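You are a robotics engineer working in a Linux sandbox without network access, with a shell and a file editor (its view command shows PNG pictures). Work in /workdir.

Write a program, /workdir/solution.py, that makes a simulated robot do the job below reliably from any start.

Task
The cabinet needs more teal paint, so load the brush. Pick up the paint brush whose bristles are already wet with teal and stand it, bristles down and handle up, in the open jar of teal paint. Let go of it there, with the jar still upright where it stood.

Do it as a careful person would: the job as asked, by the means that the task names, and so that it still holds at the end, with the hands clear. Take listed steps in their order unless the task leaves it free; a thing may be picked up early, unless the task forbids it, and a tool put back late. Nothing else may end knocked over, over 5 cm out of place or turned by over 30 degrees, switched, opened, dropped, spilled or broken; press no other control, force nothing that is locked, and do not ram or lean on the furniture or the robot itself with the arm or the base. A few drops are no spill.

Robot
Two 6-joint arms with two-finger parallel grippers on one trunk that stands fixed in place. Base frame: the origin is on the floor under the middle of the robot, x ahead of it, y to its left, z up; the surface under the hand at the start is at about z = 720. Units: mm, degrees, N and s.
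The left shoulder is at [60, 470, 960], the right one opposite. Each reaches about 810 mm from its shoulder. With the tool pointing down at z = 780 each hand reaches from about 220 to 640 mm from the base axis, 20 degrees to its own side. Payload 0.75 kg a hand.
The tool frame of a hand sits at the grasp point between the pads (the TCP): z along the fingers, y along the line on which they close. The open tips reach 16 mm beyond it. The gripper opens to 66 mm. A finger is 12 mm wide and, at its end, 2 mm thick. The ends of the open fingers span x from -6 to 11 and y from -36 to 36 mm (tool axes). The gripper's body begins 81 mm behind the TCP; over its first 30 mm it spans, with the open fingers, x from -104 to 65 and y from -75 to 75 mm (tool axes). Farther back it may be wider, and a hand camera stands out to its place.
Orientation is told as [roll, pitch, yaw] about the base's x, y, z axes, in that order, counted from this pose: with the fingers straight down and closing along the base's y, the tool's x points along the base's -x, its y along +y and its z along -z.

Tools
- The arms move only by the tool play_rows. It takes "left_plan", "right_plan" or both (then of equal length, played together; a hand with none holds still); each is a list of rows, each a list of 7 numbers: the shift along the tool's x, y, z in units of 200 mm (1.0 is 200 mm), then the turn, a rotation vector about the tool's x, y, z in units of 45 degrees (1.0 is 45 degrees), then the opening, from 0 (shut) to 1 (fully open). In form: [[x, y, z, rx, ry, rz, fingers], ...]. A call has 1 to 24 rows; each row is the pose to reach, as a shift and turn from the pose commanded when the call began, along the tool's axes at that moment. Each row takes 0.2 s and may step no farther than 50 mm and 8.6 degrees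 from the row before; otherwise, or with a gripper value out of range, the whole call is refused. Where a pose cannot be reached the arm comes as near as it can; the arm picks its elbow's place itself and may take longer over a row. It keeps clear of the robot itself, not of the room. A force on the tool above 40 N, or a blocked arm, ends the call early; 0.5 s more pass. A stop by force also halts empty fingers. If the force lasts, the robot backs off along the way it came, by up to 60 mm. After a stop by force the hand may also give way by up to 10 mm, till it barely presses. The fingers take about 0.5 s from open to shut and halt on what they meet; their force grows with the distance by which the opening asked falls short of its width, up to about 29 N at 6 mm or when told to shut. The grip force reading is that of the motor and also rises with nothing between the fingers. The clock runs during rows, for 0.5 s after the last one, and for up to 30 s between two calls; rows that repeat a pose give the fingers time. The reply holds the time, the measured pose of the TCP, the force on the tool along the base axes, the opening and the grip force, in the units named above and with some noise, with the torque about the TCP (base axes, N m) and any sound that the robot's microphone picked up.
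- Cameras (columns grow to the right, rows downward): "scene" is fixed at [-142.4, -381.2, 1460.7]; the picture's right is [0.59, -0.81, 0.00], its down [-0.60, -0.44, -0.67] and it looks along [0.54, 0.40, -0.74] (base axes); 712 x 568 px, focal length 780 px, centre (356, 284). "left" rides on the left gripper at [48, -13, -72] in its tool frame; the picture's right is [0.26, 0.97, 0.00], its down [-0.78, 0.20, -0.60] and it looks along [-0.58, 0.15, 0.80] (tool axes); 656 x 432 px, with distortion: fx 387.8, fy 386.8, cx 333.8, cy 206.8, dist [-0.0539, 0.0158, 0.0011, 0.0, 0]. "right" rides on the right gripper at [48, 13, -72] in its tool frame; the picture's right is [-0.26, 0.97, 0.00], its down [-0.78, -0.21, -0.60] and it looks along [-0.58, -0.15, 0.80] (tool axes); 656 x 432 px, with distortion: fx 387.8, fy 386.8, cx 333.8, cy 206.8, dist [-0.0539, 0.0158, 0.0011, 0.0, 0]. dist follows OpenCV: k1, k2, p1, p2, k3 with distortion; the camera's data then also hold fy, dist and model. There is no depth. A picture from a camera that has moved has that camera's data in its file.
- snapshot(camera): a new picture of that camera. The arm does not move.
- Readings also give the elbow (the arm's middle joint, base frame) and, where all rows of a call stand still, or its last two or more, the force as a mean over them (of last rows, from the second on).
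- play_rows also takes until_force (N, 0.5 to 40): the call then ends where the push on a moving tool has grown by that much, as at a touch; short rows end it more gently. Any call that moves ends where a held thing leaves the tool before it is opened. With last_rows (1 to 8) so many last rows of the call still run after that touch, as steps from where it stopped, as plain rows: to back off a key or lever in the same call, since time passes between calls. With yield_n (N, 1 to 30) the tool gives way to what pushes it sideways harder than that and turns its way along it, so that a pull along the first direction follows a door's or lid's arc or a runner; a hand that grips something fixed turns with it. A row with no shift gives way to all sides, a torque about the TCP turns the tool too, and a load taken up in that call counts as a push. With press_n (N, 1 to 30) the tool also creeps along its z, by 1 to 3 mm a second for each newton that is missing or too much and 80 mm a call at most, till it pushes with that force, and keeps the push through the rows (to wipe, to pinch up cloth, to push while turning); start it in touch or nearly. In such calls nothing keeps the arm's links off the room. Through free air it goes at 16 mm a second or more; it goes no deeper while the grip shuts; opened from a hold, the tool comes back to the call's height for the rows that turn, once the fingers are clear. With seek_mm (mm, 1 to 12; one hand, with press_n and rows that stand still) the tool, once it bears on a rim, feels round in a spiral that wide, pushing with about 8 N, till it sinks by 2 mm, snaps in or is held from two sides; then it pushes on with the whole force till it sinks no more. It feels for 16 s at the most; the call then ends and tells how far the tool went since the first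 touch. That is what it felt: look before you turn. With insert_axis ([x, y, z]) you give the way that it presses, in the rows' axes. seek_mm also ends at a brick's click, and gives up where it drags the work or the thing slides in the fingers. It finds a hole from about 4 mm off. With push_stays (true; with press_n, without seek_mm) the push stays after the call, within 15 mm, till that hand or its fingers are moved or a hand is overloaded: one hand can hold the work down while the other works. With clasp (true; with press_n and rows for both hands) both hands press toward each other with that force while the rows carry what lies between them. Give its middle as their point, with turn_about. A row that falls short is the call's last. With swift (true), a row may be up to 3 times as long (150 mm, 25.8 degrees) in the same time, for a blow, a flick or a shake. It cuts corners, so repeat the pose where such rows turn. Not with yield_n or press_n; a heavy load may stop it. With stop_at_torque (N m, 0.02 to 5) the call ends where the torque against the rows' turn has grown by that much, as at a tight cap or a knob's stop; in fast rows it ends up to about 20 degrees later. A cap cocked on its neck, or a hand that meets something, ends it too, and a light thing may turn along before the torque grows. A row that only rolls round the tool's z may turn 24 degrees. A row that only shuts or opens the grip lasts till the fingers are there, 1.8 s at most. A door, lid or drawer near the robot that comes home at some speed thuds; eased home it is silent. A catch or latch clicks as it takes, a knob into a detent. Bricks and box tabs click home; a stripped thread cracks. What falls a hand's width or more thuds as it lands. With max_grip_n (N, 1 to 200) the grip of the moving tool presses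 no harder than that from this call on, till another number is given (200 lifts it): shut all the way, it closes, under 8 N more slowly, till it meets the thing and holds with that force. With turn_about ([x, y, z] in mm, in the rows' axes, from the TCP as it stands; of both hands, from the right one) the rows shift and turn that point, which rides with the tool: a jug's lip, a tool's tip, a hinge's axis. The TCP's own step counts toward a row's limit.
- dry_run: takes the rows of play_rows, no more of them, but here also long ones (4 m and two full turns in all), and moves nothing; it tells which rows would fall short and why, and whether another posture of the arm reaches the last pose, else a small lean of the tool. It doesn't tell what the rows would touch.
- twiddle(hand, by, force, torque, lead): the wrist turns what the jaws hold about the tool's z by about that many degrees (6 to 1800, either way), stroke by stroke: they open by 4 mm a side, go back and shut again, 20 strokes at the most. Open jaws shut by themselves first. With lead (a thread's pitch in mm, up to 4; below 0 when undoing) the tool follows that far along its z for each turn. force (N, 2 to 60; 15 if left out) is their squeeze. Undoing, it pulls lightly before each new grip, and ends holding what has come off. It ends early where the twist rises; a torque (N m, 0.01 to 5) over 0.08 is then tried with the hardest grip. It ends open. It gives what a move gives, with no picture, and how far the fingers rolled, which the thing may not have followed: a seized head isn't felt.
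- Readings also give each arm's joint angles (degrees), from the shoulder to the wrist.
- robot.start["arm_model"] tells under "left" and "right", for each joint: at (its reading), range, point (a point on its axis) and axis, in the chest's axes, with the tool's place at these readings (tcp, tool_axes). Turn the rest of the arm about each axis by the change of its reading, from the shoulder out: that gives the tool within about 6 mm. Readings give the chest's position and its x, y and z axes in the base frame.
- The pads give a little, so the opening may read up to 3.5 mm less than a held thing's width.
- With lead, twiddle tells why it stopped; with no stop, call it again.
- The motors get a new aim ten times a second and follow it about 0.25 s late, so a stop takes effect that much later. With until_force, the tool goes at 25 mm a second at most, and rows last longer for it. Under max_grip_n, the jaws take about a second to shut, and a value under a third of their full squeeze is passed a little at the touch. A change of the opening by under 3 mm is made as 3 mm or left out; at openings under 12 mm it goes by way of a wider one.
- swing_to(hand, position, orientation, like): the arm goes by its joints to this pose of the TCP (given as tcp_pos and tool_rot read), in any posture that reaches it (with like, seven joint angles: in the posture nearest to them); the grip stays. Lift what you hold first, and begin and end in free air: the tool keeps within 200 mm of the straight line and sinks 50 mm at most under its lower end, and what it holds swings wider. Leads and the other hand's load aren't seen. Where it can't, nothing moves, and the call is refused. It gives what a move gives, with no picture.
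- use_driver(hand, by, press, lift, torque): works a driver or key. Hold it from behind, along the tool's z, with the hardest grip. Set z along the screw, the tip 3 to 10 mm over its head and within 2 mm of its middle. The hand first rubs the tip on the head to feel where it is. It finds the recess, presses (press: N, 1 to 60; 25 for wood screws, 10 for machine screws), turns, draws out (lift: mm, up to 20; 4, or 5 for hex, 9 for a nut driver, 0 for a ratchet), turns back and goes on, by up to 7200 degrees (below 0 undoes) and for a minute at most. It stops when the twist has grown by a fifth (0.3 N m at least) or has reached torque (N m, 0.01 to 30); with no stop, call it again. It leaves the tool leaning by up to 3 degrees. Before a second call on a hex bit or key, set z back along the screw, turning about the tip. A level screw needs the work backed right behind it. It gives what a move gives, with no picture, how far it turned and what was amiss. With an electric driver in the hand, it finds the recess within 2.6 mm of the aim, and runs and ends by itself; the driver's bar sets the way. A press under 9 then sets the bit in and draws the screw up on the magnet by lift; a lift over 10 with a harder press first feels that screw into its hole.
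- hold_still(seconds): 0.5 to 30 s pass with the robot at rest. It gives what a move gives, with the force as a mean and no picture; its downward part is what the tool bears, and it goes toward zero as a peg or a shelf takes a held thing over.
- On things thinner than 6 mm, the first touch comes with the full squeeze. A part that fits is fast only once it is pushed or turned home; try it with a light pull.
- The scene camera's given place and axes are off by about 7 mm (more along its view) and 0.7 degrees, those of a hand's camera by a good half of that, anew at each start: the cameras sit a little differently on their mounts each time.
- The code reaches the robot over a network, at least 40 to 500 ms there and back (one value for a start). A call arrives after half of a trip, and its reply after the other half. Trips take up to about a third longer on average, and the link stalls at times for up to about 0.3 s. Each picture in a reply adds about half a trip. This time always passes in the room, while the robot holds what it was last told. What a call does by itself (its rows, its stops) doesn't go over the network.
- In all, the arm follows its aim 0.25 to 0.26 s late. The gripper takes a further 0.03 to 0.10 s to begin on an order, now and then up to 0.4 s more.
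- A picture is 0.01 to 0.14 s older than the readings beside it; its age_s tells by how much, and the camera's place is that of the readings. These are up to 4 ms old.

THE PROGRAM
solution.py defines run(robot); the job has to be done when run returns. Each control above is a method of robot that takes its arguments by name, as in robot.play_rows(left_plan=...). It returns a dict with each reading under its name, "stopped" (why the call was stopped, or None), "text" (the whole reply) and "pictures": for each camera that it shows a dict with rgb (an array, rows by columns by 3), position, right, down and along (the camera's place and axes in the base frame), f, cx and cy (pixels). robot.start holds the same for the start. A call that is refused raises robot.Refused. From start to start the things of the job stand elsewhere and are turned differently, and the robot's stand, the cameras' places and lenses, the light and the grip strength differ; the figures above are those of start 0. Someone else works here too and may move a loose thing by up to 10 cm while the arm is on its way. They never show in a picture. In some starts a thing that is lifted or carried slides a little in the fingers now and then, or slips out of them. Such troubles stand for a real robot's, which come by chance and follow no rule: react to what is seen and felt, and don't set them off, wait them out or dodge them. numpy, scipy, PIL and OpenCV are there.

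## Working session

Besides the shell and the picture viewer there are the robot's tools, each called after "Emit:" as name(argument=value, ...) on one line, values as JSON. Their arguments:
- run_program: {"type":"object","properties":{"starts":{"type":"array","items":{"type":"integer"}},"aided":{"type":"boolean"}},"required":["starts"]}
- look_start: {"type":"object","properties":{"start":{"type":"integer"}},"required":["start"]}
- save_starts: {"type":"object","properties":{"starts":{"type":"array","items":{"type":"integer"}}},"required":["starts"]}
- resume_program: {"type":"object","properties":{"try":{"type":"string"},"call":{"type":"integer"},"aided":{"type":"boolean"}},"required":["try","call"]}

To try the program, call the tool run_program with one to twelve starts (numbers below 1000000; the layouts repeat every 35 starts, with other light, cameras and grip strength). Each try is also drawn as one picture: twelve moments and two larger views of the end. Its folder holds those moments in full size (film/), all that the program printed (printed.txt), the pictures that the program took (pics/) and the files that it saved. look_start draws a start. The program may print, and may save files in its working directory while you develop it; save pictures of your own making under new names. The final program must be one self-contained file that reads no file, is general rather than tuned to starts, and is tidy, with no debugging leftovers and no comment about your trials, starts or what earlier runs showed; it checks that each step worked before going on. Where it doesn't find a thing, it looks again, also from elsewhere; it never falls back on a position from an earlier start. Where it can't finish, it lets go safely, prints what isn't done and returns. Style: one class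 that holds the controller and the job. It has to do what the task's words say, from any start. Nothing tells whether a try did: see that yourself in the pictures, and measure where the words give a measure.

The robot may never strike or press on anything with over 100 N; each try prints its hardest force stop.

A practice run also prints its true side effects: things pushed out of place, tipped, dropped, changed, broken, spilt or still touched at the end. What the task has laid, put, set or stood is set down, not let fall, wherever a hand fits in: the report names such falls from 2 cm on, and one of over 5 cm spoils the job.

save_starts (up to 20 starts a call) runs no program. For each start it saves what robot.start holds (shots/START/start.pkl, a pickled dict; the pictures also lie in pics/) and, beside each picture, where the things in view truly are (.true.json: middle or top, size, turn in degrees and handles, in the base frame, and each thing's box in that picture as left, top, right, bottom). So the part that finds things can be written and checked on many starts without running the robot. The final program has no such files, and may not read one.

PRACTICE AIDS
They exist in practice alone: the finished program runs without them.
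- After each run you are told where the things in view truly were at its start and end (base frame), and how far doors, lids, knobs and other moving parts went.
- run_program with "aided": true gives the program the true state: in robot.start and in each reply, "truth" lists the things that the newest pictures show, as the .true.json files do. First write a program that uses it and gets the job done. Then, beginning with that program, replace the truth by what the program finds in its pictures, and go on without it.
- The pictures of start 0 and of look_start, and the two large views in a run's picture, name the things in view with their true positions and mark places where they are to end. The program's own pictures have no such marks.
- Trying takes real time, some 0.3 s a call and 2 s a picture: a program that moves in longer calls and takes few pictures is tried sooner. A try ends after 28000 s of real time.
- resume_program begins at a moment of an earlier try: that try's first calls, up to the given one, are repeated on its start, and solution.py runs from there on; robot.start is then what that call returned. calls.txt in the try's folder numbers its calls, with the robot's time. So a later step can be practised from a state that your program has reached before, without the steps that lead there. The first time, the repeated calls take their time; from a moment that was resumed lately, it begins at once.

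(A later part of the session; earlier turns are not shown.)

```bash
cd /workdir; ls; ls dev; wc -l dev/p_*.py; cat dev/build.sh; cat dev/p_head.py dev/p_arm.py
```

```text
dev
log.txt
pics
runs
shots
solution.py
start0
base.py
build.sh
core.py
e1.py
e10.py
e2.py
e3.py
e4.py
e5.py
e6.py
e7.py
e8.py
e9.py
ed.py
geo.py
gl.py
m0.png
m1.png
m2.png
m3.png
mc.pkl
mc.py
mont.py
nud.py
o.png
ov.py
p_arm.py
p_dev.py
p_head.py
p_job.py
p_plan.py
p_vision.py
pm.py
reg.py
reg2.py
slips.py
sum.sh
t4.py
t_lo.py
t_plan.py
t_seat.py
t_st.py
t_vis.py
tr.py
w.py
x_lift.py
x_rel.py
x_res.py
  299 dev/p_arm.py
   75 dev/p_dev.py
  113 dev/p_head.py
  408 dev/p_job.py
  212 dev/p_plan.py
  277 dev/p_vision.py
 1384 total
cd /workdir; cat dev/p_head.py dev/p_arm.py dev/p_vision.py dev/p_plan.py dev/p_job.py > dev/core.py
if [ "$1" = final ]; then grep -v 'self\.note(' dev/core.py > solution.py; else cat dev/core.py dev/p_dev.py > solution.py; fi
"""Stand the teal-wet brush, bristles down, in the open jar of teal paint.

One hand takes the brush by its neck and turns it upright; the other hand's
camera watches brush and jar and guides the brush in. Lengths are in mm, angles
in degrees, poses are 4 x 4 matrices in the base frame.
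"""
import itertools
from functools import partial

import cv2
import numpy as np
from scipy.spatial.transform import Rotation

TABLE_Z = 720.0
UP = np.array([0.0, 0.0, 1.0])

# Brush frame: origin at the bristle tips, x to the handle's end, z through the flat face.
BRUSH_STATIONS = [0, 48, 80, 98, 104, 110, 116, 127, 140, 160, 185, 200, 215, 224, 228]
BRUSH_HALF_WIDTHS = [21, 19.5, 18.5, 18, 15, 10.5, 8.5, 7.5, 8.3, 11, 13.3, 12.7, 10, 5.5, 1]
BRUSH_HALF_THICKNESS = 5.5
BRUSH_AXIS_Z = TABLE_Z + 7.0
BRUSH_LENGTH = 228.0
PAINT_END, BRISTLE_END, FERRULE_END, SHOULDER_END, NECK = 27.0, 48.0, 80.0, 98.0, 130.0

# Jar frame: origin under its middle, on the table.
JAR_RADIUS, RIM_RADIUS, FOOT_RADIUS = 43.8, 42.5, 43.1
JAR_HEIGHT, JAR_FLOOR = 88.0, 3.0

# Tool frame: where the pads take the brush, and the hand as spheres (x, y, z, radius).
FINGER_CORNERS = np.array([[-6.0, 0.0, 16.0], [11.0, 0.0, 16.0]])
FINGER_SPHERES = [(x, side * y, z, r) for side in (-1, 1)
                  for x, y, z, r in ((2, 34, 6, 8), (1, 40, -20, 13), (-14, 43, -55, 14), (16, 43, -55, 14))]
BODY_SPHERES = [(x, side * y, z, r) for side in (-1, 1)
                for x, y, z, r in ((-9, 64, -92, 13), (9, 64, -92, 13), (-16, 30, -94, 15), (16, 30, -94, 15))]
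BODY_SPHERES += [(54, 0, -80, 16), (-90, 0, -106, 29), (-48, 0, -118, 16),
                 (0, 0, -120, 34), (0, 0, -160, 40), (0, 0, -200, 42)]
HAND_SPHERES = np.array(FINGER_SPHERES + BODY_SPHERES, float)
CAMERA_IN_TOOL = np.array([48.0, 0.0, -72.0])
CAMERA_PITCH = 36.0
FULL_OPENING, LEAST_HELD_WIDTH, LEAST_NECK_WIDTH = 66.0, 5.0, 13.3

# The robot's own table-like base plate, and the room that the hands may use.
PLATE_LOW, PLATE_HIGH = np.array([-240.0, -600.0, 768.0]), np.array([176.0, 600.0, 827.0])
WORK_AREA = (np.array([90.0, -480.0]), np.array([720.0, 520.0]))
HAND_X_RANGE = (-120.0, 700.0)
CARRY_Z = 985.0

# Putting the brush in: the tips' height over the jar's floor, the lean, and how far off the jar's middle
# the brush's axis passes the rim when it leans there. A steep brush stays put on the slippery floor.
HOVER_HEIGHT, MOUTH_HEIGHT = 122.0, 72.0
LEAN, RIM_CONTACT = 3.5, 28.0
RETREAT = 70.0

# How far the held brush may be off where it is expected, along and about its own axes:
# by the arm's error at first sight, by its play from look to look, and by sliding between the pads.
ARM_SPREAD, SWAY_SPREAD, SLIP_SPREAD = (15, 12, 15, 4, 20, 6), (3, 4, 4, 1, 2.5, 2), (15, 0, 12, 0, 20, 0)

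# Joints rest this far off their command (weight), give or take the dead band (friction).
JOINT_SAG = np.array([0.0, -1.35, -0.4, 0.0, 0.0, 0.0])
DEAD_BAND = np.array([0.15, 1.1, 0.45, 0.25, 0.3, 0.2])

ATTEMPTS = 12
HANDS = ("left", "right")
OTHER = {"left": "right", "right": "left"}


class Setback(Exception):
    """A step did not work; the job starts over from a fresh look."""


def turn(axis, degrees):
    """Pose that turns about x (0), y (1) or z (2)."""
    c, s = np.cos(np.radians(degrees)), np.sin(np.radians(degrees))
    i, j = (axis + 1) % 3, (axis + 2) % 3
    pose = np.eye(4)
    pose[i, i], pose[i, j], pose[j, i], pose[j, j] = c, -s, s, c
    return pose


def shift(x=0.0, y=0.0, z=0.0):
    pose = np.eye(4)
    pose[:3, 3] = x, y, z
    return pose


def apply(pose, points):
    return np.asarray(points, float) @ pose[:3, :3].T + pose[:3, 3]


def unit(vectors):
    return vectors / (np.linalg.norm(vectors, axis=-1, keepdims=True) + 1e-9)


def heading(vector):
    return np.degrees(np.arctan2(vector[1], vector[0]))


def wrap(degrees):
    return (degrees + 180.0) % 360.0 - 180.0


def twist_between(start, end):
    """Shift and rotation vector from one pose to another, in the first one's axes."""
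    step = np.linalg.inv(start) @ end
    return np.r_[step[:3, 3], Rotation.from_matrix(step[:3, :3]).as_rotvec(degrees=True)]


def twisted(pose, twist):
    step = shift(*twist[:3])
    step[:3, :3] = Rotation.from_rotvec(twist[3:], degrees=True).as_matrix()
    return pose @ step


FINGERS_DOWN = turn(1, 180)


class BrushLoader:
    """Controller and job."""

    def __init__(self, robot):
        self.robot = robot
        self.state = robot.start
        self.arms = {hand: self.read_arm(robot.start, hand) for hand in HANDS}
        self.slack = {hand: np.zeros(6) for hand in HANDS}
        self.fingers = {hand: 1.0 for hand in HANDS}
        self.holder = None      # the hand that holds the brush
        self.seat = None        # the brush's pose in that hand's tool frame
        self.in_hand = None     # the same as measured at the jar, which takes up the arm's own error
        self.jar = None         # the jar's foot
        self.brush = None       # the brush's pose on the table
        self.stood = None       # the brush's pose in the jar, once it may be there
        self.table_views = []   # latest pictures that show where the table is free
        self.jar_sights = {}    # for each camera: its pose, the jar's pose as it had it, and the edges it saw
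        self.tried_bearings = []

    # ------------------------------------------------------------------ arm geometry

    @staticmethod
    def read_arm(start, hand):
        model = start["arm_model"][hand]
        shoulder, elbow, wrist = np.array(model["point"])[[1, 3, 5]]
        upper = elbow - shoulder
        crank = np.degrees(np.arccos(unit(upper)[2])) - model["at"][1]
        limits = np.delete(np.array(model["range"], float), 2, axis=0)
        limits[2, 0], limits[4, 0] = crank + 10, 8.0    # a bent elbow and wrist keep the arm off singular postures
        return {
            "shoulder": shoulder + start["chest position"],
            "lengths": [np.linalg.norm(link) for link in (upper, wrist - elbow, model["tcp"] - wrist)],
            "crank": crank,
            "sign": np.sign(model["axis"][0][2]),
            "limits": limits,
        }

    def forward(self, hand, joints):
        """Tool pose and elbow position at these joint angles."""
        arm = self.arms[hand]
        (upper, fore, tool), sign = arm["lengths"], arm["sign"]
        elbow = (shift(*arm["shoulder"]) @ turn(2, sign * joints[0])
                 @ turn(1, joints[1] + arm["crank"]) @ shift(z=upper))
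        pose = (elbow @ turn(1, joints[2] - arm["crank"]) @ shift(z=fore) @ turn(2, sign * joints[3])
                @ turn(1, joints[4]) @ turn(2, sign * joints[5]) @ shift(z=tool))
        return pose, elbow[:3, 3]

    def inverse(self, hand, pose):
        """Joint angles for a tool pose, elbow up; they may lie outside the joints' ranges."""
        arm = self.arms[hand]
        (upper, fore, tool), sign = arm["lengths"], arm["sign"]
        wrist = pose[:3, 3] - tool * pose[:3, 2] - arm["shoulder"]
        bend = np.arccos(np.clip((wrist @ wrist - upper ** 2 - fore ** 2) / (2 * upper * fore), -1, 1))
        if bend < 0.1:
            return np.full(6, 999.0)
        lean = np.degrees(np.arctan2(np.hypot(*wrist[:2]), wrist[2])
                          - np.arctan2(fore * np.sin(bend), upper + fore * np.cos(bend)))
        rest = (turn(2, heading(wrist)) @ turn(1, lean + np.degrees(bend))).T @ pose
        return np.array([sign * heading(wrist), lean - arm["crank"], np.degrees(bend) + arm["crank"],
                         sign * heading(rest[:2, 2]), np.degrees(np.arccos(np.clip(rest[2, 2], -1, 1))),
                         sign * heading([-rest[2, 0], rest[2, 1]])])

    def joint_room(self, hand, pose):
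        """Degrees left to the nearest joint limit; the shoulder's count double, as it moves least."""
        joints, limits = self.inverse(hand, pose), self.arms[hand]["limits"]
        return (np.minimum(joints - limits[:, 0], limits[:, 1] - joints) * [1, 2, 1, 1, 1, 1]).min()

    def spheres(self, hand, pose):
        """Hand, forearm and upper arm as rows of x, y, z, radius."""
        _, elbow = self.forward(hand, self.inverse(hand, pose))
        own = apply(pose, HAND_SPHERES[:, :3])
        links = np.r_[np.linspace(own[-1], elbow, 7)[1:], np.linspace(elbow, self.arms[hand]["shoulder"], 6)[1:]]
        return np.r_[np.c_[own, HAND_SPHERES[:, 3]], np.c_[links, np.full(len(links), 36.0)]]

    @staticmethod
    def brush_spheres(pose):
        stations = np.arange(10.0, BRUSH_LENGTH, 21.0)
        return np.c_[apply(pose, stations[:, None] * [1, 0, 0]),
                     np.interp(stations, BRUSH_STATIONS, BRUSH_HALF_WIDTHS)]

    @staticmethod
    def gap_between(first, second):
        distance = np.linalg.norm(first[:, None, :3] - second[None, :, :3], axis=-1)
        return (distance - first[:, None, 3] - second[None, :, 3]).min()

    @staticmethod
    def gap_to_plate(spheres):
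        outside = np.maximum(np.maximum(PLATE_LOW - spheres[:, :3], spheres[:, :3] - PLATE_HIGH), 0)
        return (np.linalg.norm(outside, axis=1) - spheres[:, 3]).min()

    def gap_to_jar(self, spheres):
        if self.jar is None:
            return np.inf
        aside = np.linalg.norm(spheres[:, :2] - self.jar[:2], axis=1) - JAR_RADIUS - 2
        above = spheres[:, 2] - TABLE_Z - JAR_HEIGHT
        return (np.hypot(np.maximum(aside, 0), np.maximum(above, 0)) - spheres[:, 3]).min()

    def clearance(self, hand, pose, obstacles=None):
        """Least gap of the arm to table clutter, jar, robot and `obstacles` (spheres)."""
        arm = self.spheres(hand, pose)
        own, body = arm[:len(HAND_SPHERES)], arm[len(FINGER_SPHERES):]
        turrets = np.array([[*(self.arms[side]["shoulder"] - drop * UP), 75.0]
                            for side in HANDS for drop in (30, 100)])
        gaps = [self.gap_to_plate(arm), self.gap_to_jar(arm),
                (body[:, 2] - body[:, 3]).min() - TABLE_Z - 22,
                self.gap_between(own, np.r_[turrets, arm[-5:]]),
                (own[:, 0] - own[:, 3]).min() - HAND_X_RANGE[0], HAND_X_RANGE[1] - (own[:, 0] + own[:, 3]).max()]
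        if obstacles is not None:
            gaps.append(self.gap_between(arm, obstacles) - 25)
        return min(gaps)

    def fits(self, hand, poses, obstacles=None, room=6.0, gap=12.0):
        return all(self.joint_room(hand, pose) >= room and self.clearance(hand, pose, obstacles) >= gap
                   for pose in poses)

    def in_the_way(self, hand):
        """Spheres of the other arm, and of the brush if that arm holds it or it stands in the jar."""
        other = OTHER[hand]
        brush = self.pose(other) @ self.in_hand if self.holder == other else self.stood
        spheres = self.spheres(other, self.pose(other))
        return spheres if brush is None else np.r_[spheres, self.brush_spheres(brush)]

    # ------------------------------------------------------------------ paths

    @staticmethod
    def line(start, end, step=25.0, step_degrees=6.0):
        """Poses along the straight line and the shortest turn, without the start."""
        twist = twist_between(start, end)
        count = int(max(np.linalg.norm(twist[:3]) / step, np.linalg.norm(twist[3:]) / step_degrees)) + 1
        return [twisted(start, twist * k / count) for k in range(1, count + 1)]

    def lines(self, poses, step=20.0, step_degrees=6.0):
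        return [pose for start, end in zip(poses, poses[1:]) for pose in self.line(start, end, step, step_degrees)]

    def raised(self, hand, pose, height):
        """The pose lifted to that height, and drawn towards the shoulder as far as the arm's reach asks."""
        upper, fore, tool = self.arms[hand]["lengths"]
        wrist = pose[:3, 3] - tool * pose[:3, 2] - self.arms[hand]["shoulder"]
        rise, reach = max(0.0, height - pose[2, 3]), max(np.linalg.norm(wrist), 0.96 * (upper + fore))
        pull = max(0.0, np.hypot(*wrist[:2]) - np.sqrt(max(0.0, reach ** 2 - (wrist[2] + rise) ** 2)))
        return shift(*(rise * UP - pull * unit(wrist * [1, 1, 0]))) @ pose

    def paths(self, hand, start, end):
        """Ways to a pose: straight; straight, but turning as the joints would; by the joints alone."""
        yield self.line(start, end)
        first, last = self.inverse(hand, start), self.inverse(hand, end)
        count = int(max(np.abs(last - first).max() / 5, np.linalg.norm((end - start)[:3, 3]) / 22)) + 1
        swing = [self.forward(hand, joints)[0] for joints in np.linspace(first, last, count + 1)[1:]]
        yield list(self.placed(swing, np.linspace(start[:3, 3], end[:3, 3], count + 1)[1:]))
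        yield swing

    def leg(self, hand, start, end, obstacles, lowest):
        """The first of these ways that is smooth for the joints and keeps clear of everything, or None."""
        room = min(2.0, self.joint_room(hand, start) - 1)
        gap = min(15.0, self.clearance(hand, start, obstacles) - 3, self.clearance(hand, end, obstacles) - 3)
        lowest = min(lowest, start[2, 3] - 5, end[2, 3] - 5)
        for path in self.paths(hand, start, end):
            joints = np.array([self.inverse(hand, pose) for pose in [start] + path])
            if (np.abs(np.diff(joints, axis=0)).max() < 14 and min(pose[2, 3] for pose in path) >= lowest
                    and self.fits(hand, path, obstacles, room, gap)):
                return path
        return None

    def route(self, hand, start, end, obstacles, lowest=CARRY_Z - 20):
        """A path that goes up, across and down as far as it has to, or None."""
        raised = partial(self.raised, hand)
        detours = [[raised(start, height), raised(end, height)] for height in (lowest + 10, 1060, 1140)]
        if min(start[2, 3], end[2, 3]) > 890:
            detours += [[raised(start, lowest + 10)], [raised(end, lowest + 10)], []]
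        detours.append([raised(start, CARRY_Z), self.parking_pose(hand), raised(end, CARRY_Z)])
        for detour in detours:
            stops = [start] + [pose for pose in detour if not np.allclose(pose, start) and not np.allclose(pose, end)]
            if not self.fits(hand, stops[1:], obstacles, 2.0, 5.0):
                continue
            legs = [self.leg(hand, here, there, obstacles, lowest) for here, there in zip(stops, stops[1:] + [end])]
            if all(legs):
                return sum(legs, [])
        return None

    def parking_pose(self, hand):
        x, y, z = self.arms[hand]["shoulder"]
        return shift(x + 250, y * 0.9, z + 120) @ FINGERS_DOWN

    # ------------------------------------------------------------------ moving

    def pose(self, hand):
        pose = shift(*self.state[hand + "_tcp_pos"])
        pose[:3, :3] = Rotation.from_euler("xyz", self.state[hand + "_tool_rot"], degrees=True).as_matrix()
        return pose @ FINGERS_DOWN

    def opening(self, hand):
        return self.state[hand + "_opening"]

    def play(self, hand, twists, **options):
        rows = [[*(twist[:3] / 200), *(twist[3:] / 45), self.fingers[hand]] for twist in twists]
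        try:
            self.state = self.robot.play_rows(**{hand + "_plan": np.array(rows).tolist()}, **options)
        except self.robot.Refused as refusal:
            raise Setback(f"a move was refused ({refusal})") from None
        if self.holder == hand and self.opening(hand) < LEAST_HELD_WIDTH:
            self.holder = None
            if np.linalg.norm((self.pose(hand) @ self.in_hand)[:2, 3] - self.jar[:2]) < JAR_RADIUS:
                self.stood = self.standing(0.0, 0.0)
            raise Setback("the brush slipped out of the fingers")

    def follow(self, hand, path, **options):
        """Go along a path, leading each joint by its dead band; tells whether it ran to its end."""
        joints, slack = self.inverse(hand, self.pose(hand)), self.slack[hand]
        aims = [self.forward(hand, joints + JOINT_SAG + slack)[0]]
        first = joints
        for pose in path:
            before, joints = joints, self.inverse(hand, pose)
            if np.abs(joints - before).max() > 40:
                raise Setback("a pose is out of the arm's reach")
            slack = np.clip(slack + 5 * (joints - before), -DEAD_BAND, DEAD_BAND)
            aims += self.line(aims[-1], self.forward(hand, joints + JOINT_SAG + slack)[0], 45.0, 8.0)
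        done, base = True, 0
        while done and base < len(aims) - 1:
            chunk = [twist_between(aims[base], aim) for aim in aims[base + 1:base + 25]]
            turned = np.array([np.linalg.norm(twist[3:]) for twist in chunk])
            chunk = chunk[:max(1, int(np.cumprod(turned < 120).sum()))]
            self.play(hand, chunk, **options)
            base += len(chunk)
            done = not self.state["stopped"] and "out of reach" not in self.state["text"]
        reached = self.inverse(hand, self.pose(hand))
        lagging = np.where(np.abs(reached - first) < 0.5, joints - reached, 0)
        self.slack[hand] = np.clip(slack + lagging, -DEAD_BAND, DEAD_BAND)
        self.note("follow", hand, path[-1], len(path))
        return done

    def move(self, hand, path):
        if not self.follow(hand, path):
            raise Setback(f"the {hand} arm did not get through ({self.state['stopped'] or 'out of reach'})")

    def ease_off(self, hand, push):
        """Take back a part of the command (base frame) that the hand could not follow."""
        rows = int(np.linalg.norm(push) / 20) + 1
        self.play(hand, np.linspace(0, np.r_[-push @ self.pose(hand)[:3, :3], 0, 0, 0], rows + 1)[1:])

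    def settle(self, hand, target, point=(0, 0, 0), tolerance=2.5, step=25.0):
        """Go straight to a pose and correct until `point` (tool frame) is within the tolerance."""
        push = np.zeros(3)
        for _ in range(4):
            self.move(hand, self.line(self.pose(hand), target, step))
            if np.linalg.norm(apply(self.pose(hand), point) - apply(target, point)) < tolerance:
                return
            push += (target - self.pose(hand))[:3, 3]
            if np.linalg.norm(push) > 25 or (push[2] < -5 and self.state[hand + "_force"][2] > 16):
                self.ease_off(hand, push)
                raise Setback(f"something is in the {hand} hand's way")

    def touch_down(self, hand, target, leeway):
        """Step down until the hand or its load rests, at most `leeway` below `target`, and take the push off."""
        push = np.zeros(3)
        for _ in range(20):
            height = (self.pose(hand) - target)[2, 3]
            goal = shift(z=height - (3.0 if height < 10 else 4.5)) @ target
            if not self.follow(hand, [goal]):
                return
            lag = (goal - self.pose(hand))[:3, 3]
            push = lag + (push if lag[2] < -1.5 else 0)
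            pressing = self.state[hand + "_force"][2] > 16 and lag[2] < -1
            if pressing or -push[2] > 4 + 0.6 * max(height, 0) or (goal - target)[2, 3] < -leeway:
                break
        self.ease_off(hand, push - 2 * UP)
        self.note("follow", hand, target, 0)

    def rise(self, hand, height):
        start = self.pose(hand)
        if start[2, 3] < height - 5:
            heights = np.linspace(start[2, 3], height, int((height - start[2, 3]) / 25) + 2)[1:]
            self.follow(hand, [self.raised(hand, start, z) for z in heights])

    def travel(self, hand, target, lowest=CARRY_Z - 20):
        path = self.route(hand, self.pose(hand), target, self.in_the_way(hand), lowest)
        if path is None:
            raise Setback(f"there is no clear way for the {hand} arm")
        self.move(hand, path)

    def park(self, hand):
        if np.linalg.norm((self.pose(hand) - self.parking_pose(hand))[:3, 3]) > 30:
            self.travel(hand, self.parking_pose(hand))

    def park_both(self):
        """Park the hand that has a clear way first."""
        left_first = self.route("left", self.pose("left"), self.parking_pose("left"), self.in_the_way("left"))
        for hand in HANDS if left_first else HANDS[::-1]:
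            self.park(hand)

    def set_fingers(self, hand, opening, rows=3):
        self.fingers[hand] = float(np.clip(opening / FULL_OPENING, 0, 1))
        self.play(hand, [np.zeros(6)] * rows)

    def look(self, camera):
        return self.make_view(camera, self.robot.snapshot(camera=camera)["pictures"][camera])
```

```bash
cd /workdir; cat dev/p_job.py
```

```text
    # ------------------------------------------------------------------ finding the things

    def take_in(self, view):
        """Fill in whichever of jar and brush is still missing from this view."""
        self.table_views = self.table_views[-3:] + [view]
        if self.jar is None:
            jar, _ = self.find_jar(view)
            self.jar = None if jar is None else np.r_[jar[:2, 3], TABLE_Z]
        if self.brush is None:
            brush = self.find_lying_brush(view)
            if brush is not None:
                self.brush, self.stood = self.on_table(brush), None
        return self.jar is not None and self.brush is not None

    def survey(self):
        """Find jar and brush anew: in the scene, then with the arms out of its view, then from both hands."""
        self.jar = self.brush = None
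        self.table_views = []
        if self.take_in(self.look("scene")):
            return
        self.park_both()
        if self.take_in(self.look("scene")):
            return
        for x, y, hand in itertools.product((340, 500, 240), (100, -100, 290), HANDS[::-1]):
            target = np.array([x, y * np.sign(self.arms[hand]["shoulder"][1]), TABLE_Z])
            for bearing, slope in itertools.product((0, 45, -45), (15, 35)):
                pose = self.watching_pose(target, bearing, slope, 400)
                parked = self.spheres(OTHER[hand], self.parking_pose(OTHER[hand]))
                if self.fits(hand, [pose], parked):
                    self.park(OTHER[hand])
                    self.travel(hand, pose)
                    if self.take_in(self.look(hand)):
                        return
                    break
        raise Setback("the jar was not found" if self.jar is None else "the wet brush was not found")

    def sight_jar(self, camera):
        """A new view, its pose corrected so that the jar stands at its known place; None if the jar is not in it.

        Its "nudge" is how far the jar has gone since this camera's last look from the same place.
        """
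        view = self.look(camera)
        eye, before, seen = self.jar_sights.get(camera, (np.zeros((4, 4)), None, 0))
        agreeing = 0
        if np.linalg.norm(eye - view["pose"]) < 8.0:
            jar, agreeing = self.fit(view, self.jar_edges, before, (3, 3, 0.5, 0.1, 0.1, 0.01))
            self.note("jarrefit", view, jar, agreeing)
        if agreeing < max(30, 0.6 * seen):
            jar, seen = self.find_jar(view, self.jar)
            if jar is None:
                return None
            before = jar
        nudge = (jar - before)[:2, 3]
        self.jar_sights[camera] = view["pose"], shift(*nudge) @ before, seen
        if not self.agrees(view, jar, self.jar):
            self.jar, self.jar_sights = np.r_[jar[:2, 3], TABLE_Z], {}
            raise Setback("the jar is not where it was seen before")
        return dict(view, pose=shift(*self.jar) @ np.linalg.inv(jar) @ view["pose"], nudge=nudge)

    # ------------------------------------------------------------------ taking and laying down the brush

    def line_up(self):
        """Plan the grasp and confirm it from the hand's camera; plans anew if the brush has been moved."""
        for _ in range(4):
            plan = self.plan_pick()
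            if plan is None:
                self.park_both()
                self.table_views.append(self.look("scene"))
                plan = self.plan_pick()
            if plan is None:
                raise Setback("neither hand can take the brush where it lies")
            hand, grip, outlook, way = plan
            self.note("plan", hand, grip, way)
            self.park(OTHER[hand])
            self.travel(hand, outlook)
            view = self.look(hand)
            seen = self.find_lying_brush(view, apply(self.brush, [BRISTLE_END, 0, 0]))
            if seen is None:
                raise Setback("the brush is no longer where it was seen")
            self.table_views.append(view)
            change = twist_between(self.brush, self.on_table(seen))
            if np.linalg.norm(change[:2]) < 50 and abs(change[5]) < 15:
                self.sight_jar("scene")
                return hand, grip, way, self.lying(apply(seen, [NECK, 0, 0]), heading(seen[:3, 0]))
            print("The brush has been moved.")
            self.brush = self.on_table(seen)
        raise Setback("the brush keeps being moved")

    def close_look(self, hand, expected):
        """The brush's pose from close by, where the picture shows only a part of it."""
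        view = self.look(hand)
        neck, yaw = apply(expected, [NECK, 0, 0]), heading(expected[:3, 0])
        steps = np.arange(-21, 22, 3.0)
        poses = np.array([self.lying(neck + [dx, dy, dz], yaw + turned)
                          for dx, dy, dz, turned in itertools.product(steps, steps, (-8, 0, 8), (-4, 0, 4))])
        seen = self.confirm_lying_brush(view, poses, 0.2, 28)
        if seen is None:
            raise Setback("the brush is not under the hand")
        return self.lying(apply(seen, [NECK, 0, 0]), heading(seen[:3, 0]))

    def grasp(self, hand, grip, brush):
        """Come down in stages, correcting by sight, rest the fingertips on the table and close."""
        station = apply(grip, FINGER_CORNERS.mean(axis=0))[0]
        width = 2 * np.interp(station, BRUSH_STATIONS, BRUSH_HALF_WIDTHS)
        above = self.raised(hand, self.on_table(brush) @ grip, (self.on_table(brush) @ grip)[2, 3] + 75)
        self.move(hand, self.leg(hand, self.pose(hand), above, None, 0.0) or self.line(self.pose(hand), above))
        before = self.close_look(hand, brush)
        self.settle(hand, shift(z=30) @ before @ grip)
        brush = self.close_look(hand, before)
        self.brush = self.on_table(brush)
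        self.note("grasp", hand, brush, grip)
        if np.linalg.norm(apply(brush - before, [NECK, 0, 0])[:2]) > 14:
            raise Setback("the brush has been moved under the hand")
        if abs(brush[2, 3] - BRUSH_AXIS_Z) > 22:
            raise Setback("the brush does not lie on the table")
        self.fingers[hand] = min(1.0, (width + 30) / FULL_OPENING)
        self.settle(hand, shift(z=16) @ brush @ grip)
        self.touch_down(hand, brush @ grip, 8.0)
        self.set_fingers(hand, 0.0, 4)
        self.note("shut", hand, None, width)
        if not width - 7 < self.opening(hand) < width + 9:
            raise Setback("the fingers did not close on the brush's handle")
        self.holder = hand
        self.seat = self.in_hand = np.linalg.inv(grip)

    def check_grip(self, hand):
        """Look from the holding hand whether the brush has swung down, rolled or slid between the fingers."""
        view, tool = self.look(hand), self.pose(hand)
        roll = turn(0, 90 if self.opening(hand) < LEAST_NECK_WIDTH else 0)
        swings = np.array([shift(z=10) @ turn(1, swing) for swing in range(0, 360, 6)])
        swings = swings[(tool @ swings)[:, 2, 0] > (tool @ self.seat)[2, 0] - 0.2]
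        slides = [shift(-station, aside, sag) @ roll
                  for station in range(110, 211, 10) for aside in (-4, 0, 4) for sag in range(-24, 25, 6)]
        seats = (swings[:, None] @ np.array(slides)).reshape(-1, 4, 4)
        scores = self.brush_score(view, tool @ seats)
        as_before = ((np.linalg.norm(seats[:, :3, 3] - self.seat[:3, 3], axis=1) < 40)
                     & (np.abs(seats[:, :3, 1] @ self.seat[:3, 1]) > 0.7))
        self.note("seat", view, tool @ seats[scores.argmax()], (scores[as_before].max(initial=0), scores.max(), self.opening(hand)))
        if scores.max() > max(0.2, 1.7 * scores[as_before].max(initial=0)):
            print("The brush has turned in the fingers.")
            self.seat = seats[scores.argmax()]
        self.in_hand = self.seat

    def release(self, hand):
        self.holder = None
        self.set_fingers(hand, self.opening(hand) + 4)
        self.set_fingers(hand, self.opening(hand) + 25)

    def lay_down(self, hand, spot):
        """Lower the held brush onto the table until the fingertips rest there, and let go."""
        target = spot @ np.linalg.inv(self.in_hand)
        self.settle(hand, shift(z=15) @ target)
        self.touch_down(hand, target, 20.0)
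        self.release(hand)
        self.withdraw(hand)

    def put_back(self, hand):
        """Lay the held brush down where it lay, or on a free spot nearby, as flat as the grip allows."""
        self.in_hand = self.seat
        self.park(OTHER[hand])
        spots = [self.brush, *itertools.islice(self.free_spots(), 30)]
        for slant, spot in itertools.product(range(0, 91, 15), spots):
            slanted = spot @ turn(1, -slant)
            way = (self.gap_to_jar(self.brush_spheres(spot)) > 10
                   and self.lift_poses(hand, slanted, np.linalg.inv(self.seat)))
            if way and self.can_reach(hand, way[-1], self.pose(hand)):
                self.travel(hand, way[-1])
                self.move(hand, self.lines(way[::-1]))
                self.lay_down(hand, slanted)
                return
        raise Setback("there is no place to lay the brush down")

    def withdraw(self, hand):
        """Take an empty hand up out of the things on the table, and open it."""
        if self.opening(hand) < 30:
            self.set_fingers(hand, 40.0)
        self.rise(hand, CARRY_Z - 40)
        self.set_fingers(hand, FULL_OPENING)

    def pick_up(self):
        """Leave the brush held at carrying height; if it lies awkwardly, move it to a better spot first."""
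        for _ in range(3):
            hand, grip, way, seen = self.line_up()
            self.grasp(hand, grip, seen)
            lifted = way[-1][2, 3] > TABLE_Z + 100
            drift = self.pose(hand) @ np.linalg.inv(shift(z=-22) @ way[0])
            poses = [self.pose(hand)] + [drift @ pose for pose in way[:2]] + (way[2:] if lifted else way[2:-1])
            self.move(hand, self.lines(poses))
            if lifted:
                return
            print("Moving the brush to where it can be taken by its neck.")
            self.brush = way[-1] @ self.in_hand
            self.lay_down(hand, self.brush)
        raise Setback("the brush could not be brought to a good spot")

    # ------------------------------------------------------------------ standing the brush in the jar

    def seek_held_brush(self, view, expected, lowest):
        """The held brush's pose as one view has it, allowing for slip in the fingers; None if not seen."""
        pivot, steps = shift(x=NECK), np.arange(-48, 49, 6.0)
        turns = [expected @ pivot @ turn(1, pitch) @ turn(2, yaw) @ np.linalg.inv(pivot)
                 for pitch in range(-48, 49, 6) for yaw in (-6, 0, 6)]
        moves = np.array([shift(*(right * view["pose"][:3, 0] + down * view["pose"][:3, 1]))
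                          for right in steps for down in steps])
        poses = (moves[:, None] @ np.array(turns)[None]).reshape(-1, 4, 4)

        def score(view, poses):
            likeness = (poses[:, :3, 0] @ expected[:3, 0]) ** 0.5
            return self.brush_score(view, poses, lowest) * likeness

        pose, best = self.best_pose(score, view, poses)
        self.note("held", view, pose, best)
        if best < 0.3:
            return None
        pose, agreeing = self.fit(view, partial(self.brush_edges, lowest=lowest), pose, (15, 15, 15, 5, 15, 8))
        self.note("heldfit", view, pose, agreeing)
        return pose if agreeing >= 20 else None

    def fit_held_brush(self, seeds, expected, spread, lowest):
        """The pose that suits all views, starting from a guess for each, and how many edges agree with it."""
        edges, centre = partial(self.brush_edges, lowest=lowest), shift(x=NECK)
        matches = [self.match_edges(view, edges, seed, 6.0) for view, seed in seeds]
        pose, agreeing = seeds[0][1], 0
        for scale, reach_mm in ((12.0, None), (4.0, 4.5), (2.0, 3.0), (1.2, 3.0), (1.0, None)):
            pose, agreeing = self.solve_pose(matches, pose, expected, np.array(spread, float), scale, centre)
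            if reach_mm:
                matches = [self.match_edges(view, edges, pose, reach_mm) for view, _ in seeds]
        self.note("joint", [view for view, _ in seeds], pose, (agreeing, twist_between(expected @ centre, pose @ centre)))
        return pose, agreeing

    def measure_brush(self, hand, views, spread, lowest=0.0):
        """Renew the brush's pose in the hand: where it was expected, unless the views show it better elsewhere."""
        expected, views = self.pose(hand) @ self.in_hand, [view for view in views if view]
        if all(view["name"] == "scene" for view in views):
            raise Setback("the watching hand does not see the jar")
        pose, agreeing = self.fit_held_brush([(view, expected) for view in views], expected, spread, lowest)
        seeds = [(view, self.seek_held_brush(view, expected, lowest)) for view in views]
        seeds = [(view, seed) for view, seed in seeds if seed is not None]
        if seeds:
            loose = np.maximum(spread, SLIP_SPREAD)
            slid, _ = self.fit_held_brush(seeds, expected, loose, lowest)
            slid, count = self.fit_held_brush([(view, slid) for view in views], expected, loose, lowest)
            if count > 1.15 * agreeing:
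                pose, agreeing = slid, count
        if not seeds or agreeing < 30:
            raise Setback("the held brush is not seen")
        self.in_hand = np.linalg.inv(self.pose(hand)) @ pose
        return pose

    def hover(self, hand):
        """Carry the brush over the jar and measure from two sides how it sits in the hand."""
        watcher = OTHER[hand]
        self.park(watcher)
        self.sight_jar("scene")
        self.check_grip(hand)
        bearings = sorted(self.bearings(hand, self.in_hand, self.pose(hand)),
                          key=lambda option: any(abs(wrap(option[1] - tried)) < 20 for tried in self.tried_bearings))
        plan = self.plan_insertion(hand, self.in_hand, self.pose(hand), bearings)
        if plan is None:
            self.put_back(hand)
            raise Setback("the hand cannot bring the brush over the jar with this grip")
        bearing, lookouts = plan
        self.tried_bearings.append(bearing)
        over_jar = self.insertion_poses(bearing, self.in_hand)[0]
        self.travel(hand, over_jar, max(CARRY_Z - 20, over_jar[2, 3] - 15))
        views = []
        for lookout in lookouts:
            self.travel(watcher, lookout)
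            views.append(self.sight_jar(watcher))
        views.append(self.sight_jar("scene"))
        if sum(view is not None for view in views) < 2:
            raise Setback("the jar is not seen from two sides")
        self.measure_brush(hand, views, ARM_SPREAD)
        return bearing

    def steer(self, hand, target, lowest, tolerance, step=12.0):
        """Move and look until the brush's head is at `target`; tells whether it met the jar on the way."""
        head = np.array([[0, 0, 0], [FERRULE_END, 0, 0]])
        for _ in range(4):
            self.settle(hand, target @ np.linalg.inv(self.in_hand), apply(self.in_hand, head.mean(axis=0)),
                        tolerance * 0.6, step)
            view = self.sight_jar(OTHER[hand])
            pose = self.measure_brush(hand, [view, self.sight_jar("scene")], SWAY_SPREAD, lowest)
            miss = np.linalg.norm((apply(pose, head) - apply(target, head)) * [1, 1, 0.6], axis=1).max()
            self.note("stage", hand, pose, (lowest, miss, view["nudge"]))
            if lowest >= FERRULE_END and np.linalg.norm(view["nudge"]) > 1.2 and miss < 15:
                return True
            if miss < tolerance:
                break
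        if miss > 9:
            raise Setback("the brush does not go where it is steered")
        return False

    def lower_in(self, hand, bearing):
        """Lower the brush into the jar in stages, looking after each, and set it on the floor beside the rim."""
        self.steer(hand, self.standing(bearing, HOVER_HEIGHT - 14), 0.0, 7.0)
        self.steer(hand, self.standing(bearing, MOUTH_HEIGHT), PAINT_END + 2, 6.0)
        rest = self.standing(bearing, 0, gap=0.0)
        if (self.steer(hand, self.standing(bearing, 28, gap=9.0), FERRULE_END, 5.0)
                or self.steer(hand, self.standing(bearing, 20, gap=1.5), FERRULE_END, 2.5, 4.0)):
            brush = self.pose(hand) @ self.in_hand
            rest = brush @ shift(x=rest[2, 3] - brush[2, 3])
        self.note("peek", hand, None, "at rim")
        self.touch_down(hand, rest @ np.linalg.inv(self.in_hand), 20.0)
        self.note("peek", hand, None, "down")

    def let_go(self, hand):
        """Open, draw back and see how the brush has settled; gives the watching hand's view of it."""
        self.stood = self.pose(hand) @ self.in_hand
        self.release(hand)
        self.note("peek", hand, None, "released")
        self.move(hand, self.line(self.pose(hand), self.pose(hand) @ shift(z=-RETREAT), 12.0))
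        self.set_fingers(hand, FULL_OPENING)
        view = self.sight_jar(OTHER[hand])
        self.locate_in_jar([view, self.sight_jar("scene")])
        return view

    def well_apart(self, eye, other):
        """Whether two cameras see the jar from clearly different sides."""
        centre = self.jar + 140 * UP
        return unit(eye - centre) @ unit(other - centre) < np.cos(np.radians(38))

    def locate_in_jar(self, views):
        """Renew the standing brush's pose; tells whether two sides show its handle rising out of the upright jar."""
        leaning = itertools.product(range(0, 360, 4), (0, 8), range(0, 46, 3), (-6, 0, 6))
        poses = np.array([self.standing(*way) for way in leaning])
        sights = [(view["pose"][:3, 3], self.brush_score(view, poses, SHOULDER_END)) for view in views if view]
        scores = np.zeros(len(poses))
        for (eye, first), (other, second) in itertools.combinations(sights, 2):
            if self.well_apart(eye, other):
                scores = np.maximum(scores, np.minimum(first, second))
        self.note("stands", [view for view in views if view], poses[scores.argmax()], scores.max())
        if scores.max() < 0.65:
            return False
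        self.stood = poses[scores.argmax()]
        return True

    def inspect_jar(self, views):
        """Clear the hands and tell whether the brush stands in the jar; in doubt, look from more sides."""
        self.park_both()
        views = views + [self.sight_jar("scene")]
        eyes = [view["pose"][:3, 3] for view in views if view]
        for hand in HANDS * 2:
            if self.locate_in_jar(views):
                return True
            obstacles, parked = self.in_the_way(hand), self.spheres(OTHER[hand], self.pose(OTHER[hand]))
            for _, _, lookout in self.lookouts(hand, obstacles, parked):
                eye = apply(lookout, CAMERA_IN_TOOL)
                if (all(self.well_apart(eye, other) for other in eyes)
                        and self.route(hand, self.pose(hand), lookout, obstacles)):
                    self.travel(hand, lookout)
                    views.append(self.sight_jar(hand))
                    eyes.append(eye)
                    self.park(hand)
                    break
        return self.locate_in_jar(views)

    # ------------------------------------------------------------------ the job

    def attempt(self):
        """Do whatever is left of the job."""
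        if self.stood is not None and self.jar is not None and self.inspect_jar([]):
            return
        if self.holder is None:
            self.survey()
            self.pick_up()
        hand = self.holder
        self.lower_in(hand, self.hover(hand))
        if not self.inspect_jar([self.let_go(hand)]):
            raise Setback("the brush is not seen standing in the jar")

    def recover(self):
        """Bring the arms up into free air after a setback."""
        for hand in HANDS:
            if hand == self.holder:
                self.rise(hand, CARRY_Z)
            else:
                self.withdraw(hand)
        if self.holder is None:
            self.park_both()

    def give_up(self):
        if self.holder:
            self.put_back(self.holder)
        self.park_both()

    @staticmethod
    def succeeds(step):
        try:
            step()
        except Setback as setback:
            print(f"Setback: {setback}.")
            return False
        return True

    def run(self):
        for _ in range(ATTEMPTS):
            if self.succeeds(self.attempt):
                print("Done: the brush stands in the jar.")
                self.note("peek", "left", None, "end")
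                return
            self.succeeds(self.recover)
        self.succeeds(self.give_up)
        print("Not done: the brush is not seen standing in the jar.")


def run(robot):
    BrushLoader(robot).run()
```

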